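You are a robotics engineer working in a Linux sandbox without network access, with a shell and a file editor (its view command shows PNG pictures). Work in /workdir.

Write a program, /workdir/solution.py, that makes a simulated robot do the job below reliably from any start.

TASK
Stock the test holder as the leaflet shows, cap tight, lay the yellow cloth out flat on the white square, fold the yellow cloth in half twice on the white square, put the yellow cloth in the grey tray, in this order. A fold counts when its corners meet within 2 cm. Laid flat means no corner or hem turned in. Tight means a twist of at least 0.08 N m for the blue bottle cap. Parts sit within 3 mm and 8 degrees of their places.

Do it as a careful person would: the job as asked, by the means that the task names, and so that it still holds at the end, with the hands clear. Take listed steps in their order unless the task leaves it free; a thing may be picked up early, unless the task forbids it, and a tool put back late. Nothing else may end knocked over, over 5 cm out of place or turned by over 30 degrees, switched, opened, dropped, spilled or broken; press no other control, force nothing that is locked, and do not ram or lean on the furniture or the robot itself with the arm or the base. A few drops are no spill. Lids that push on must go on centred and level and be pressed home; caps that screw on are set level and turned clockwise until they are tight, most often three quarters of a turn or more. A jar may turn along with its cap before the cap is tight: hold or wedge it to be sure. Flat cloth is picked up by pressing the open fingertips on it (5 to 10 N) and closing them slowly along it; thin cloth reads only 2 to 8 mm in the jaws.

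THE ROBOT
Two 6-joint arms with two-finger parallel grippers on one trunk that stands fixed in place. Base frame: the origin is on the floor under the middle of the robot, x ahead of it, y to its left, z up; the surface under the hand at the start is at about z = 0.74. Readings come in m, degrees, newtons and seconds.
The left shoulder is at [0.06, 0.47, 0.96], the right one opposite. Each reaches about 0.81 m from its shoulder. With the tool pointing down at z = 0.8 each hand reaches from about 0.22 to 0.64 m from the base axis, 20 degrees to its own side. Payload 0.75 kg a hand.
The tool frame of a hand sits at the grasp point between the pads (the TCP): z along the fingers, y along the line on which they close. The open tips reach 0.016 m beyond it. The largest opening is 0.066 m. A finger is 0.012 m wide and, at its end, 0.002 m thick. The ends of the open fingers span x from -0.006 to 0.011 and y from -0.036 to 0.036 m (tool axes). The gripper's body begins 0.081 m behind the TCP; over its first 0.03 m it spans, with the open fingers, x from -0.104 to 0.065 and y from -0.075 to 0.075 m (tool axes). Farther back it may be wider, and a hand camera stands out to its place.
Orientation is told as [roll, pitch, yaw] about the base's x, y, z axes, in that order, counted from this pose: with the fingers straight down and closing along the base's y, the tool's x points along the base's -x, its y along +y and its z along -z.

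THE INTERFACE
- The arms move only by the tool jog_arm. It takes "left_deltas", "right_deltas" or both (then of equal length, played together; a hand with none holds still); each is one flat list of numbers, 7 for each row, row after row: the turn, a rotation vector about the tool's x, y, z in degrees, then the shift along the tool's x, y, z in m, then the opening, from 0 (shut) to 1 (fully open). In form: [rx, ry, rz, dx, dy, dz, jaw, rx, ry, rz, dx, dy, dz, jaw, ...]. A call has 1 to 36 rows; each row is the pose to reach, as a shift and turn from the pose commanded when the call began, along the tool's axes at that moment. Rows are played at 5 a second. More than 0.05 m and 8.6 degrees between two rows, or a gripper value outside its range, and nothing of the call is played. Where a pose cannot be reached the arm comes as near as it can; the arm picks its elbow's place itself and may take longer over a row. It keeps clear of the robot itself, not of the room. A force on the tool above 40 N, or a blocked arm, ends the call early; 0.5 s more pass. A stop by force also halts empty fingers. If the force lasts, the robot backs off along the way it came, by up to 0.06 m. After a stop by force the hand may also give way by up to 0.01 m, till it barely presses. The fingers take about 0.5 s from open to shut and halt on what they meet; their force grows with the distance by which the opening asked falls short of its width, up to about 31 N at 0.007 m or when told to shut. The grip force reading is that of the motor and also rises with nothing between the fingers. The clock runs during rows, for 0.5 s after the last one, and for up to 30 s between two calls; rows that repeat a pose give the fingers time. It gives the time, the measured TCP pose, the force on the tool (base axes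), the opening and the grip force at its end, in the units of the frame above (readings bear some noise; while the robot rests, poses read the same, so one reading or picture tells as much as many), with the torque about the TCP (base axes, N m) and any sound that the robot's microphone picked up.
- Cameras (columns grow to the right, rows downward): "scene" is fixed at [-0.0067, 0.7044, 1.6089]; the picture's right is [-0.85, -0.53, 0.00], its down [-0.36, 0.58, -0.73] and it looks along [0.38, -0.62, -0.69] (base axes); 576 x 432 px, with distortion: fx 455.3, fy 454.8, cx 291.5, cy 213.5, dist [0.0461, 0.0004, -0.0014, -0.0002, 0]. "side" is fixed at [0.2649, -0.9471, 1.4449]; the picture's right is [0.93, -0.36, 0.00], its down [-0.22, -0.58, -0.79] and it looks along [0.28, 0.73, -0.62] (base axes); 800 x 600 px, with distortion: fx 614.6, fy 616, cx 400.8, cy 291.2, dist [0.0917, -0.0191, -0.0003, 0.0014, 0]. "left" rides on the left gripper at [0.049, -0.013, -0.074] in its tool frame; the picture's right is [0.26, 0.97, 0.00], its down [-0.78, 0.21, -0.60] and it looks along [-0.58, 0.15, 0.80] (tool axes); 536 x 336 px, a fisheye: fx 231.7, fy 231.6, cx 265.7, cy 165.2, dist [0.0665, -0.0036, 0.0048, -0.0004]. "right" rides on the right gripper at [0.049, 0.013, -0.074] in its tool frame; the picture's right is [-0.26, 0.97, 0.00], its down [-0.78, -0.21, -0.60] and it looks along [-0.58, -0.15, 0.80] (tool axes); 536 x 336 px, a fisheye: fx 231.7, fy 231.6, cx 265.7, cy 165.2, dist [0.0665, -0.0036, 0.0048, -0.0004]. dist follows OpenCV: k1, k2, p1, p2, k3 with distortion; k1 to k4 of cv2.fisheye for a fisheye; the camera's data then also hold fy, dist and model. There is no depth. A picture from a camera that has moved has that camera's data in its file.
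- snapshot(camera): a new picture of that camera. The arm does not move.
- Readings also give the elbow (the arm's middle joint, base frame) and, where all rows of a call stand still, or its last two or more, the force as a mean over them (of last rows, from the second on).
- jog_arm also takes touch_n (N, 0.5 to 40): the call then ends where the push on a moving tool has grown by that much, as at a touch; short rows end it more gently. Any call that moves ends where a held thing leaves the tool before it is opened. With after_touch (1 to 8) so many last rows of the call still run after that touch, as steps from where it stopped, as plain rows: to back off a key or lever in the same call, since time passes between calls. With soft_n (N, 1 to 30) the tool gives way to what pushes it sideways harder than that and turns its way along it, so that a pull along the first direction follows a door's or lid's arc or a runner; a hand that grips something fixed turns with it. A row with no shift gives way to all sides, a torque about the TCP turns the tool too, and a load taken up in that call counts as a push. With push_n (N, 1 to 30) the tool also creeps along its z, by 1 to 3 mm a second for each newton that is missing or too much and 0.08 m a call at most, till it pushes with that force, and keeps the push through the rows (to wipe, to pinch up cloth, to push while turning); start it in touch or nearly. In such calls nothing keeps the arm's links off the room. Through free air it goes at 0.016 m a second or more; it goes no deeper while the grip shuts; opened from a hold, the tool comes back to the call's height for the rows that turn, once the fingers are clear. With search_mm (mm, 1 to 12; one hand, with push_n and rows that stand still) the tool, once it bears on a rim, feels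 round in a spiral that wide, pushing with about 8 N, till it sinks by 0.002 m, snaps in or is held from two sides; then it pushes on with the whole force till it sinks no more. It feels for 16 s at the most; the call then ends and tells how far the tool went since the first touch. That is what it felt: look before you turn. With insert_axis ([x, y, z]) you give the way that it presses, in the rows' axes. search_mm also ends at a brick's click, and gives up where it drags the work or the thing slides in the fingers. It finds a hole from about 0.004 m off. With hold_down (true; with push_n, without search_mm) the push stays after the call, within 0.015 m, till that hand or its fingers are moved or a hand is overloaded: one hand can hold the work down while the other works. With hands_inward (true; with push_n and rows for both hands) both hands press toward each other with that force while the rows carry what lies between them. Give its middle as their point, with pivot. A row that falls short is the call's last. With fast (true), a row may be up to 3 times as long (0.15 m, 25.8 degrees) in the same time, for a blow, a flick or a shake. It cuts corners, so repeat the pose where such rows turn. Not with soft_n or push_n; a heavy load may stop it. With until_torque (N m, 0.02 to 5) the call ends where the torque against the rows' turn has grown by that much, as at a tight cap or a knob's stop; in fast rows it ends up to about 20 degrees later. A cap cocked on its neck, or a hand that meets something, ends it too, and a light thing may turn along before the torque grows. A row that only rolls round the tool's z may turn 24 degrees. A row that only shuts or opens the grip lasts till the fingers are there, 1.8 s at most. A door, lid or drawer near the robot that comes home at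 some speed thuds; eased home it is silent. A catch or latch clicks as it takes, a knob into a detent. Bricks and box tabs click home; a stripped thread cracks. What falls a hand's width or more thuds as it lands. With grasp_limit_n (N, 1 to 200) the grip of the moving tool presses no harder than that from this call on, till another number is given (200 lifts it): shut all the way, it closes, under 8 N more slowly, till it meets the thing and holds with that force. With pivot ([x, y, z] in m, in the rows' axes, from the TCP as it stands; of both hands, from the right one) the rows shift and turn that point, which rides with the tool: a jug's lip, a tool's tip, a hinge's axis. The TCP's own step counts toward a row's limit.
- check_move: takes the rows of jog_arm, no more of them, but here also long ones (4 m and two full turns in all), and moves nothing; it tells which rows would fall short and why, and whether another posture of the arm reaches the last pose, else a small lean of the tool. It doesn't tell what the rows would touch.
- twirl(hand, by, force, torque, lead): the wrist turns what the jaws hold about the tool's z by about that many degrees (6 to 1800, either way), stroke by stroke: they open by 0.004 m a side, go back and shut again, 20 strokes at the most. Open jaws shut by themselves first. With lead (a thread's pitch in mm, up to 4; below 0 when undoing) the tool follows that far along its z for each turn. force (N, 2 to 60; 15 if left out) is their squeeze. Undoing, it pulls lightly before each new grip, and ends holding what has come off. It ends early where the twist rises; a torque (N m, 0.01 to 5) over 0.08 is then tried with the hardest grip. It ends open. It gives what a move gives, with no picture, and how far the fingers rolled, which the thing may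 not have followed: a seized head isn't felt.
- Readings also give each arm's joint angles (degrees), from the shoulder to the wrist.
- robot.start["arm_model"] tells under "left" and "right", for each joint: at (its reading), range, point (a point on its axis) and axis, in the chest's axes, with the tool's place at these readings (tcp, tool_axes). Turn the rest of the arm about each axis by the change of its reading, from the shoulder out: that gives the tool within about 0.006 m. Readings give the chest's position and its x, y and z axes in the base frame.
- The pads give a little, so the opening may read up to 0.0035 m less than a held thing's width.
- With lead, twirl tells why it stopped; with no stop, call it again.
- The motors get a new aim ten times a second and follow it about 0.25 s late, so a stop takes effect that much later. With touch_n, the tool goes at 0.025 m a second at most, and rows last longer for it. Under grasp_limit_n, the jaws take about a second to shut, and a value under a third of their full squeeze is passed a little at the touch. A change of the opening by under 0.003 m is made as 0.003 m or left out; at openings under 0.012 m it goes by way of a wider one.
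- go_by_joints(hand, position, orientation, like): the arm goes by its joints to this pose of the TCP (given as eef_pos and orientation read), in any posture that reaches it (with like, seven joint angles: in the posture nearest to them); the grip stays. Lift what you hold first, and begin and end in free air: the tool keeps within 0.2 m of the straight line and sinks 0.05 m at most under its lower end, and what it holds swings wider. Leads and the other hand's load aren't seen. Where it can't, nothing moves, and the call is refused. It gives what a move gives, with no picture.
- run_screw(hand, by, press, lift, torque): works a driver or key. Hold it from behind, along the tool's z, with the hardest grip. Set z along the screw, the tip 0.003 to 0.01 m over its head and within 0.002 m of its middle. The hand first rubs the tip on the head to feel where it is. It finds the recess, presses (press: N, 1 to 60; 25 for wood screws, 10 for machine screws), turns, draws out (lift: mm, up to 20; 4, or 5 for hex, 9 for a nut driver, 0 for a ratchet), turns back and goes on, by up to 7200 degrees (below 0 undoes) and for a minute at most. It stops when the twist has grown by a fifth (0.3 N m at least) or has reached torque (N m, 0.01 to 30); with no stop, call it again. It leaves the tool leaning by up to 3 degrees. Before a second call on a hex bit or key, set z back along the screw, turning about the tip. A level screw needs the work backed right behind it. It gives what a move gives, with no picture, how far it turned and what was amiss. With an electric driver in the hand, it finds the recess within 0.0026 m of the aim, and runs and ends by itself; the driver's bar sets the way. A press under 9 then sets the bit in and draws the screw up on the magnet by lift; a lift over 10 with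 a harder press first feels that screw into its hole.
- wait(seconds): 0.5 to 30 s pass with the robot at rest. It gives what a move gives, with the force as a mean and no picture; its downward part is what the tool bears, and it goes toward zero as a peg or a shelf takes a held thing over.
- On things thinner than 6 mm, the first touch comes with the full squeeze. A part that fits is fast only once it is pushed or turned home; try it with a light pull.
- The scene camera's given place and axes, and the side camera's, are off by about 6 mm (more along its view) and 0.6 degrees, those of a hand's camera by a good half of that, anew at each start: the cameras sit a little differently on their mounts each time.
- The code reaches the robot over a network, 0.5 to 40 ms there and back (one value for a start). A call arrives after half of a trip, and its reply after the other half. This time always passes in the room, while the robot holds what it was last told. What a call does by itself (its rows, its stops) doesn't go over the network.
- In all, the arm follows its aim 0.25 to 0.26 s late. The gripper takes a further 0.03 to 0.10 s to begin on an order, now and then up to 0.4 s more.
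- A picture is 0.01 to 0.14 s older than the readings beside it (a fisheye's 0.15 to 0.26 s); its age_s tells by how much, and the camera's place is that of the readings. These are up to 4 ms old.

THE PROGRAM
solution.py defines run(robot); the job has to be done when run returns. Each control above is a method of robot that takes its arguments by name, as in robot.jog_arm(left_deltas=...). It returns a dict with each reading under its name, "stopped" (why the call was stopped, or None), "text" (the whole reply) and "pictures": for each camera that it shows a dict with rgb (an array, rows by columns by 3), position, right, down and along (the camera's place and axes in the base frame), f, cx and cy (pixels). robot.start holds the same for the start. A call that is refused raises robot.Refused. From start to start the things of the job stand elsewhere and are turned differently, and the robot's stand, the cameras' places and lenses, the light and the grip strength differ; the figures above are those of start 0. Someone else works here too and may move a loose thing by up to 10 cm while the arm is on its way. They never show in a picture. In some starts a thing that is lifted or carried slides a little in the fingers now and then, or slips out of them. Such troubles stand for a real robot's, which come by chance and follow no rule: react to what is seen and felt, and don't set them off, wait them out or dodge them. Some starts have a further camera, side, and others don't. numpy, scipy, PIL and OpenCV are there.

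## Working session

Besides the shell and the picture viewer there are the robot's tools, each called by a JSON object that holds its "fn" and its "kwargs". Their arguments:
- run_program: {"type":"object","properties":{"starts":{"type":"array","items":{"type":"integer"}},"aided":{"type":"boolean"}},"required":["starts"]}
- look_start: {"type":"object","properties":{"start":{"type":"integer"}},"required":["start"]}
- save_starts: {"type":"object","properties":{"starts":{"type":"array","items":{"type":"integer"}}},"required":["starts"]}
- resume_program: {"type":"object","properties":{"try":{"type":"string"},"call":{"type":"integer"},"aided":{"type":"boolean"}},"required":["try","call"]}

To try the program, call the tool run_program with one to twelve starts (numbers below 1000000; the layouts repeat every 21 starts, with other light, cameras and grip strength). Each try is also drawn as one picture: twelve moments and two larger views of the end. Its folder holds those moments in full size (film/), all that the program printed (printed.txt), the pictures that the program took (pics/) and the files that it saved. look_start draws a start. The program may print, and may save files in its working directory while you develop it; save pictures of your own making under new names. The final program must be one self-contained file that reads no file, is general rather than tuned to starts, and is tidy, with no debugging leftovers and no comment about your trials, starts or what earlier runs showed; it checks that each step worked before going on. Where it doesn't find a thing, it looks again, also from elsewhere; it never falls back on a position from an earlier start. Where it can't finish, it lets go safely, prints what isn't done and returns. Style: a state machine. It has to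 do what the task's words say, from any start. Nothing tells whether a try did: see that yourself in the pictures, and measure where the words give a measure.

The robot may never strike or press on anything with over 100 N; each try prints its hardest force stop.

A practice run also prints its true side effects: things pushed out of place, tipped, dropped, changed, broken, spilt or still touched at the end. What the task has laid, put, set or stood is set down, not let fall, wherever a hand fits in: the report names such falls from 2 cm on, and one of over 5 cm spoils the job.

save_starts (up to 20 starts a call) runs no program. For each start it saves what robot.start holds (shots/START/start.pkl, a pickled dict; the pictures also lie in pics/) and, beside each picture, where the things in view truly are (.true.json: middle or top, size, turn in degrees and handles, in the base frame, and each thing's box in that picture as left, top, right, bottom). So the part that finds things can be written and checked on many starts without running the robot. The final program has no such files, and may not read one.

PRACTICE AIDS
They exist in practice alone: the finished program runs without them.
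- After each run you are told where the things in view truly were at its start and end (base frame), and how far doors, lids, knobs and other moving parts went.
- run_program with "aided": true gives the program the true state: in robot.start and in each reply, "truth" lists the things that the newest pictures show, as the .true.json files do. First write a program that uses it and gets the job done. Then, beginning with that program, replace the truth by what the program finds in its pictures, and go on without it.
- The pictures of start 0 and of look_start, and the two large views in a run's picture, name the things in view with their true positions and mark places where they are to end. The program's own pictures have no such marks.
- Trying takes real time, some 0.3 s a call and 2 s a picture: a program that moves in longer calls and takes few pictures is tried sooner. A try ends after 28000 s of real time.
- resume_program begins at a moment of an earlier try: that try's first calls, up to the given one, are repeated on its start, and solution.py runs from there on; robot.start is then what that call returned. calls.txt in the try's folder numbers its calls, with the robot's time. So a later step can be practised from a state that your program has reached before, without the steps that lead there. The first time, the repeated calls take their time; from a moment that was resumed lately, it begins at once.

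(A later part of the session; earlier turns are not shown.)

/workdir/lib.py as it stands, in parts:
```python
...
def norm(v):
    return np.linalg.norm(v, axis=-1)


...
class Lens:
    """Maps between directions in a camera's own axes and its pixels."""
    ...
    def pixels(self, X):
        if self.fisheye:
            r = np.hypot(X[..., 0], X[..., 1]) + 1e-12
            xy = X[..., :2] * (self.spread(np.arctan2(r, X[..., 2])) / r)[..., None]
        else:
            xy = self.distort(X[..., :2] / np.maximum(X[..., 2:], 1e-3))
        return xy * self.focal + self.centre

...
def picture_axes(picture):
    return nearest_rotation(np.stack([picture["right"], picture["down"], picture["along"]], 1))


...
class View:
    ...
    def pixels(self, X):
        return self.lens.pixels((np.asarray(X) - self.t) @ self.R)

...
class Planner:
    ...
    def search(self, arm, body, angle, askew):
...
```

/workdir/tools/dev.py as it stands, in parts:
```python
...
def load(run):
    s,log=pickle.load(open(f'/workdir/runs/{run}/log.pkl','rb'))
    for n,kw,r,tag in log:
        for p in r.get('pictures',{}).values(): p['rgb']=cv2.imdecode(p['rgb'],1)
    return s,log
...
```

View /workdir/runs/082_start408/film.png

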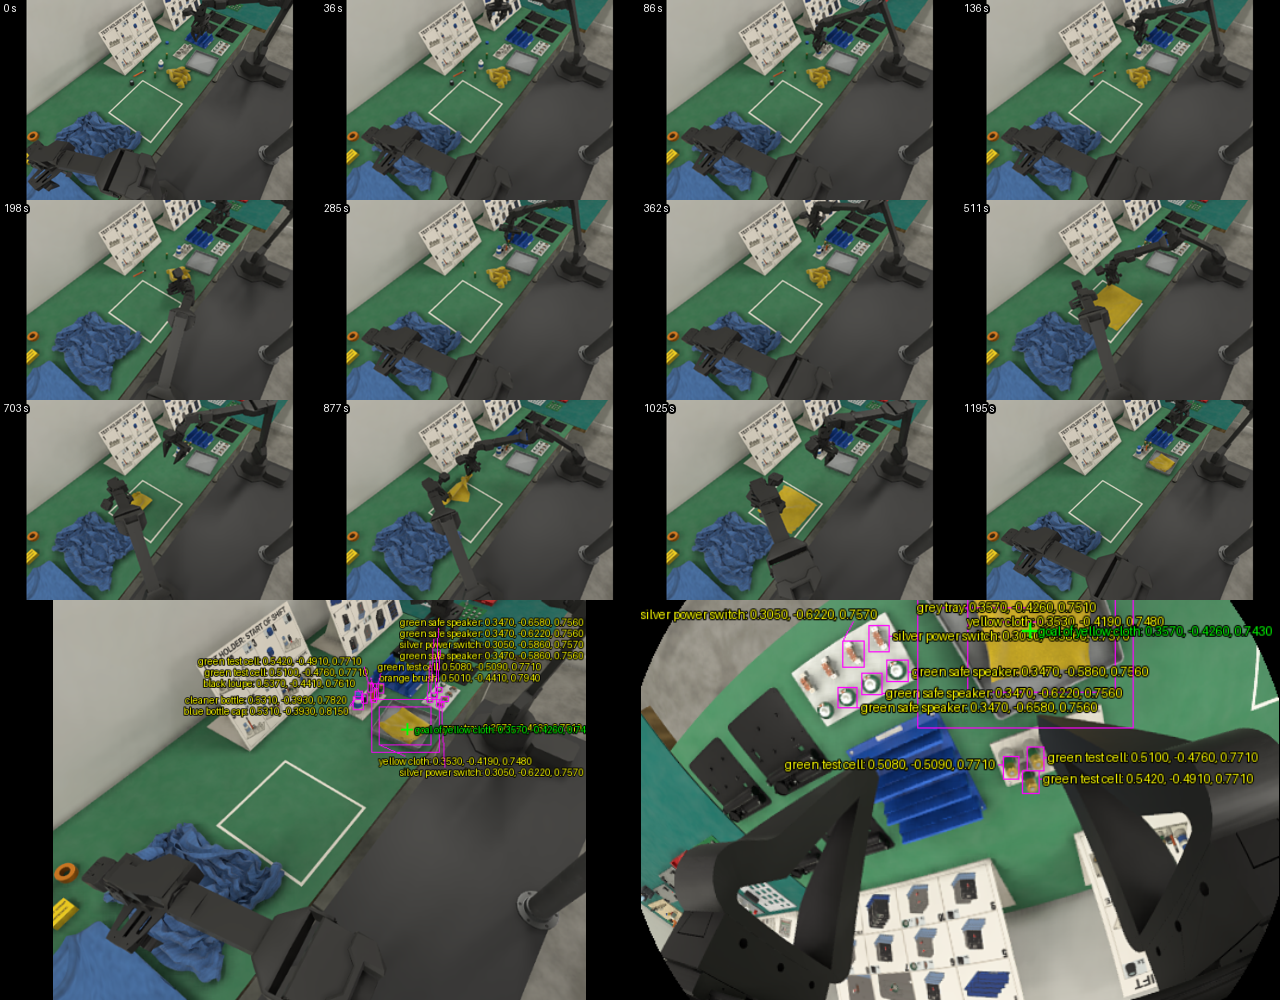

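```bash
cd /workdir && cat > /tmp/pk.py <<'E'
import glob,json,re,numpy as np,cv2
T=[]
for st in range(400,412):
    P=sorted((int(re.search(r'/(\d+)_',f).group(1)),f) for f in glob.glob(f'runs/082_start{st}/pics/*.json') if 'left' in f or 'right' in f)
    seq=[(k,f,'l' if 'left' in f else 'r',json.load(open(f))['position']) for k,f in P if k>250]
    s=''.join(h if p[2]<0.95 else '.' for k,f,h,p in seq)
    print(st,re.sub(r'\.+','.',s)[-70:])
    for m in re.finditer(r'(?<=\.lr)(ll?)(rl?)?',s):
        for j in range(len(m.group(1))):
            k,f,h,p=seq[m.start()+j]; im=cv2.imread(f[:-4]+'png')[:250,100:436].copy()
            cv2.putText(im,f"{st} {k} #{j+1} {m.group(0)}",(3,240),0,.6,(255,255,255),2); T.append(cv2.resize(im,None,fx=.8,fy=.8))
while len(T)%6: T.append(T[0]*0)
cv2.imwrite('view/q.png',np.vstack([np.hstack(T[k:k+6]) for k in range(0,len(T),6)]))
E
python3 /tmp/pk.py
```

```text
400 
401 
402 
403 
404 
405 
406 
407 
408 
409 
410 
411 
Traceback (most recent call last):
  File "/tmp/pk.py", line 13, in <module>
    cv2.imwrite('view/q.png',np.vstack([np.hstack(T[k:k+6]) for k in range(0,len(T),6)]))
                             ~~~~~~~~~^^^^^^^^^^^^^^^^^^^^^^^^^^^^^^^^^^^^^^^^^^^^^^^^^^
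    return _nx.concatenate(arrs, 0, dtype=dtype, casting=casting)
           ~~~~~~~~~~~~~~~^^^^^^^^^^^^^^^^^^^^^^^^^^^^^^^^^^^^^^^
ValueError: need at least one array to concatenate
```

View /workdir/view/q.png

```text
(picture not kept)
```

```bash
cd /workdir && sed -i "s|r'/(\\\\d+)_'|r'pics/(\\\\d+)_'|" /tmp/pk.py && grep -c "pics/(" /tmp/pk.py && python3 /tmp/pk.py
```

```text
1
400 rrrllrrr.lr.lr.lr.
401 rrrrr.lr.lrlrl.
402 rrrr.lr.lrl.lr.lrlrl.lr.
403 rrrrrrr.lr.lr.lr.lrl.lr.lrll.lr.lrll.lr.lrllrl
404 rrrr.lr.lrl.lr.lrlrl.lr.lrlrl.
405 rrrrr.lr.lrll.lr.lrll.lr.lrlrl.
406 .l.llrrrrrrrrrrrr.lr.lr.
407 rl.l.l.l.llrrrrrrrrrrrr.lr.lrlrl.lr.lrll.
408 rrrrrr.lr.lrlrl.lr.lrlrl.
409 rrrrr.lr.lr.lrllrl.lr.lrl.lr.lrlrl.
410 .llrrrrrrrrrrrr.lr.lrlrl.lr.lrllrl.
411 .rrrllrrrrrrrrrrrrrr.lr.
```

View /workdir/view/q.png

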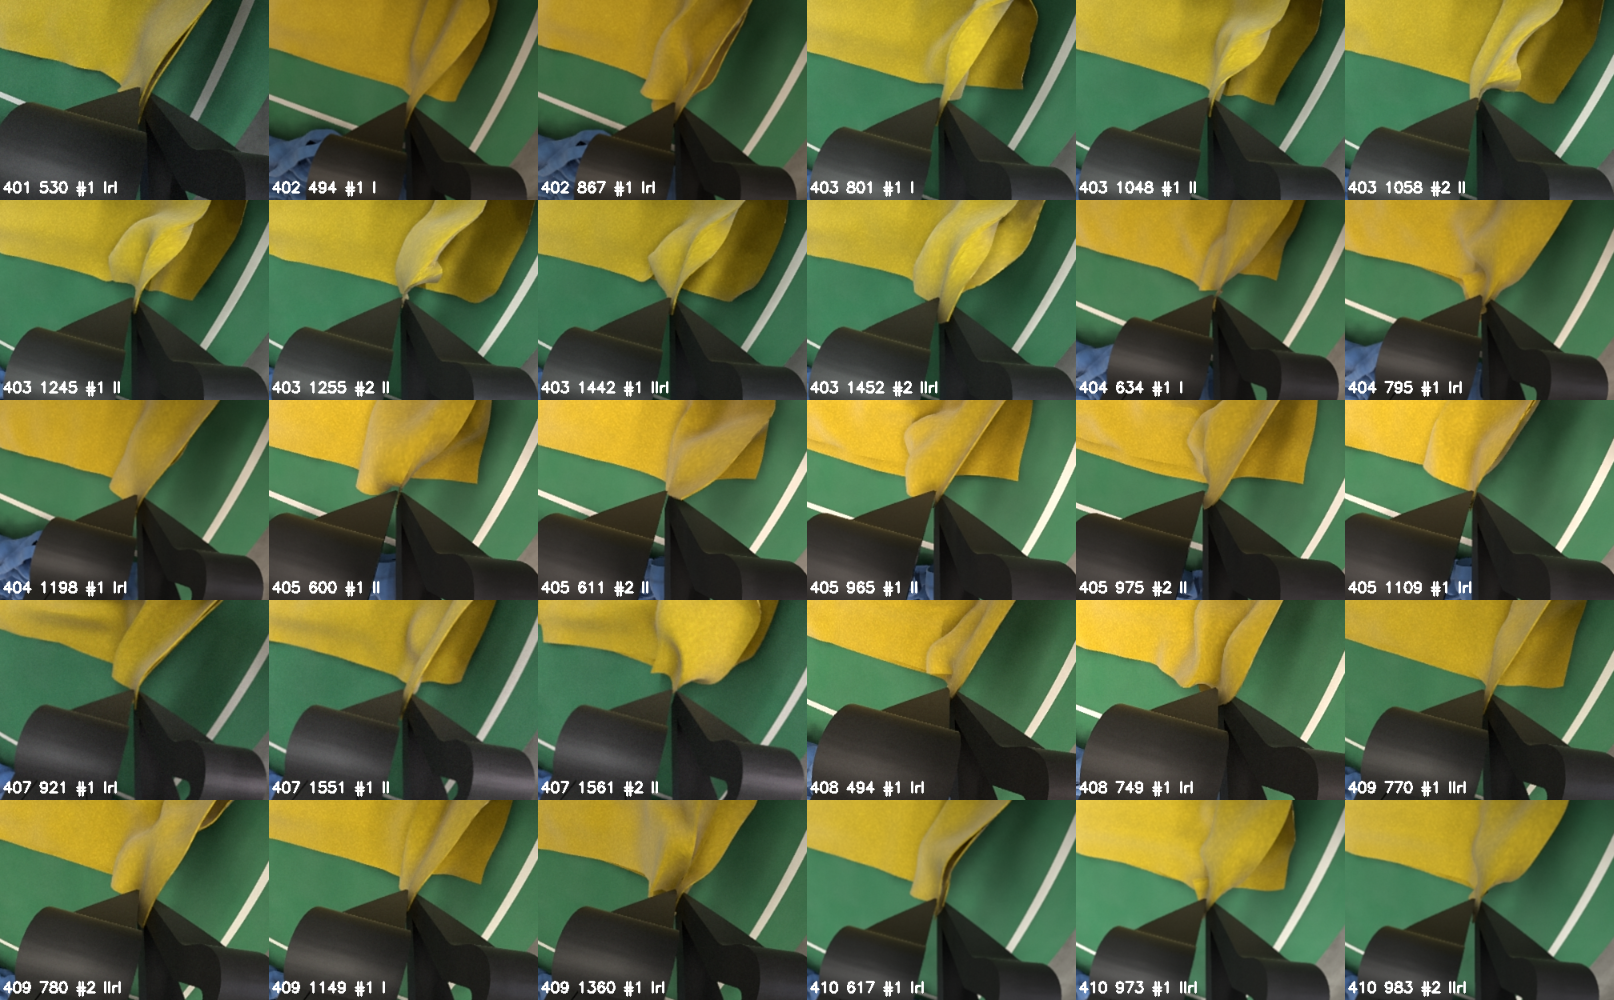

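```bash
cd /workdir && cat > /tmp/pl.py <<'E'
import sys; sys.path.insert(0,'/workdir')
import glob,json,re,numpy as np,cv2
from lib import Lens,picture_axes
rows=[]
for st,sq in ((401,(.485,.09)),(404,(.435,.09)),(405,(.435,.09)),(408,(.435,.09))):
    P=sorted((int(re.search(r'pics/(\d+)_',f).group(1)),f) for f in glob.glob(f'runs/082_start{st}/pics/*.json') if 'left' in f or 'right' in f)
    seq=[(k,f,'l' if 'left' in f else 'r',json.load(open(f))) for k,f in P]
    s=''.join(h if p['position'][2]<0.95 else '.' for k,f,h,p in seq)
    m=list(re.finditer(r'lr(\.+)lrlrl(\.+)',s))[-1]
    T=[]
    for i in (m.start()-4,m.start(1),m.start(2)):
        k,f,h,p=seq[i]; p={a:np.array(b) if isinstance(b,list) else b for a,b in p.items()}; p['rgb']=cv2.imread(f[:-4]+'png')
        g=np.arange(-.21,.21,.001); X=np.stack(np.broadcast_arrays(sq[0]-g[:,None],sq[1]-g[None],.742),-1)
        uv=Lens(p).pixels((X-p['position'])@picture_axes(p)).astype(np.float32); im=cv2.remap(p['rgb'],uv[...,0],uv[...,1],cv2.INTER_CUBIC)
        cv2.putText(im,f"{st} {k}",(3,20),0,.6,(255,255,255),2); T.append(im)
    rows.append(np.vstack(T))
cv2.imwrite('view/q.png',np.hstack(rows))
for st,C in {401:[[0.378,-0.372,0.747],[0.381,-0.37,0.757],[0.379,-0.371,0.758],[0.375,-0.373,0.747]],404:[[0.304,-0.384,0.745],[0.321,-0.381,0.749],[0.316,-0.376,0.749],[0.304,-0.383,0.75]],405:[[0.321,-0.375,0.747],[0.304,-0.376,0.755],[0.304,-0.371,0.745],[0.318,-0.383,0.748]],408:[[0.32,-0.346,0.764],[0.298,-0.361,0.746],[0.304,-0.354,0.747],[0.32,-0.356,0.76]]}.items():
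    C=np.array(C); print(st,round(1e3*np.linalg.norm(C[:,None]-C,axis=-1).max(),1))
E
python3 /tmp/pl.py; python3 -c "import solution; print('imports', hasattr(solution,'run'))"; grep -nE "note\(|truth|pickle|open\(['\"]|start [0-9]+|TODO|debug" solution.py; grep -n "print(" solution.py
```

```text
401 12.0
404 17.7
405 18.8
408 32.1
imports True
2923:                print(f"{state.__name__.replace('_', ' ')}: {fault}")
2966:        print(f"the {goal.shape.name} is " + ("out of reach" if parts else "not to be seen"))
3081:            print(fault)
3087:            print(fault)
3121:        print("Not done: " + ", ".join(left) if left else "The job is done.")
```

View /workdir/view/q.png

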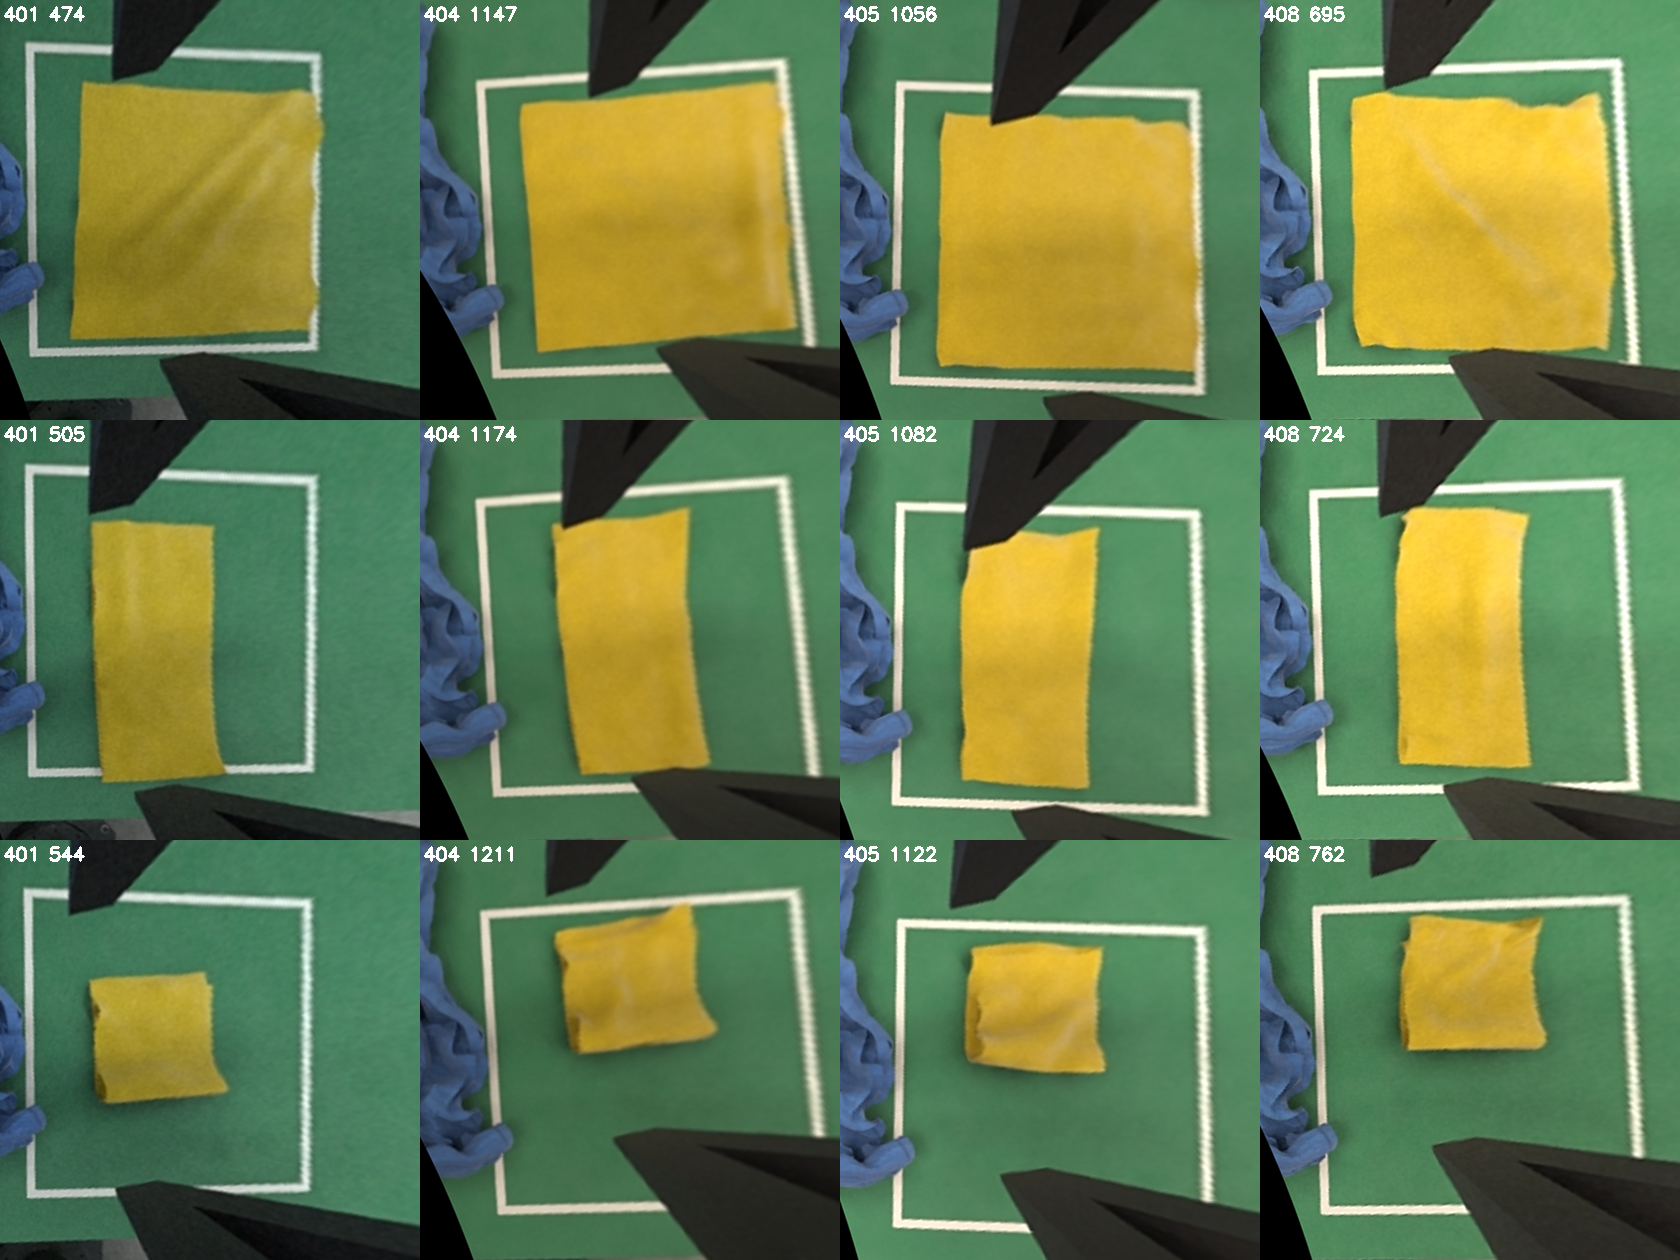

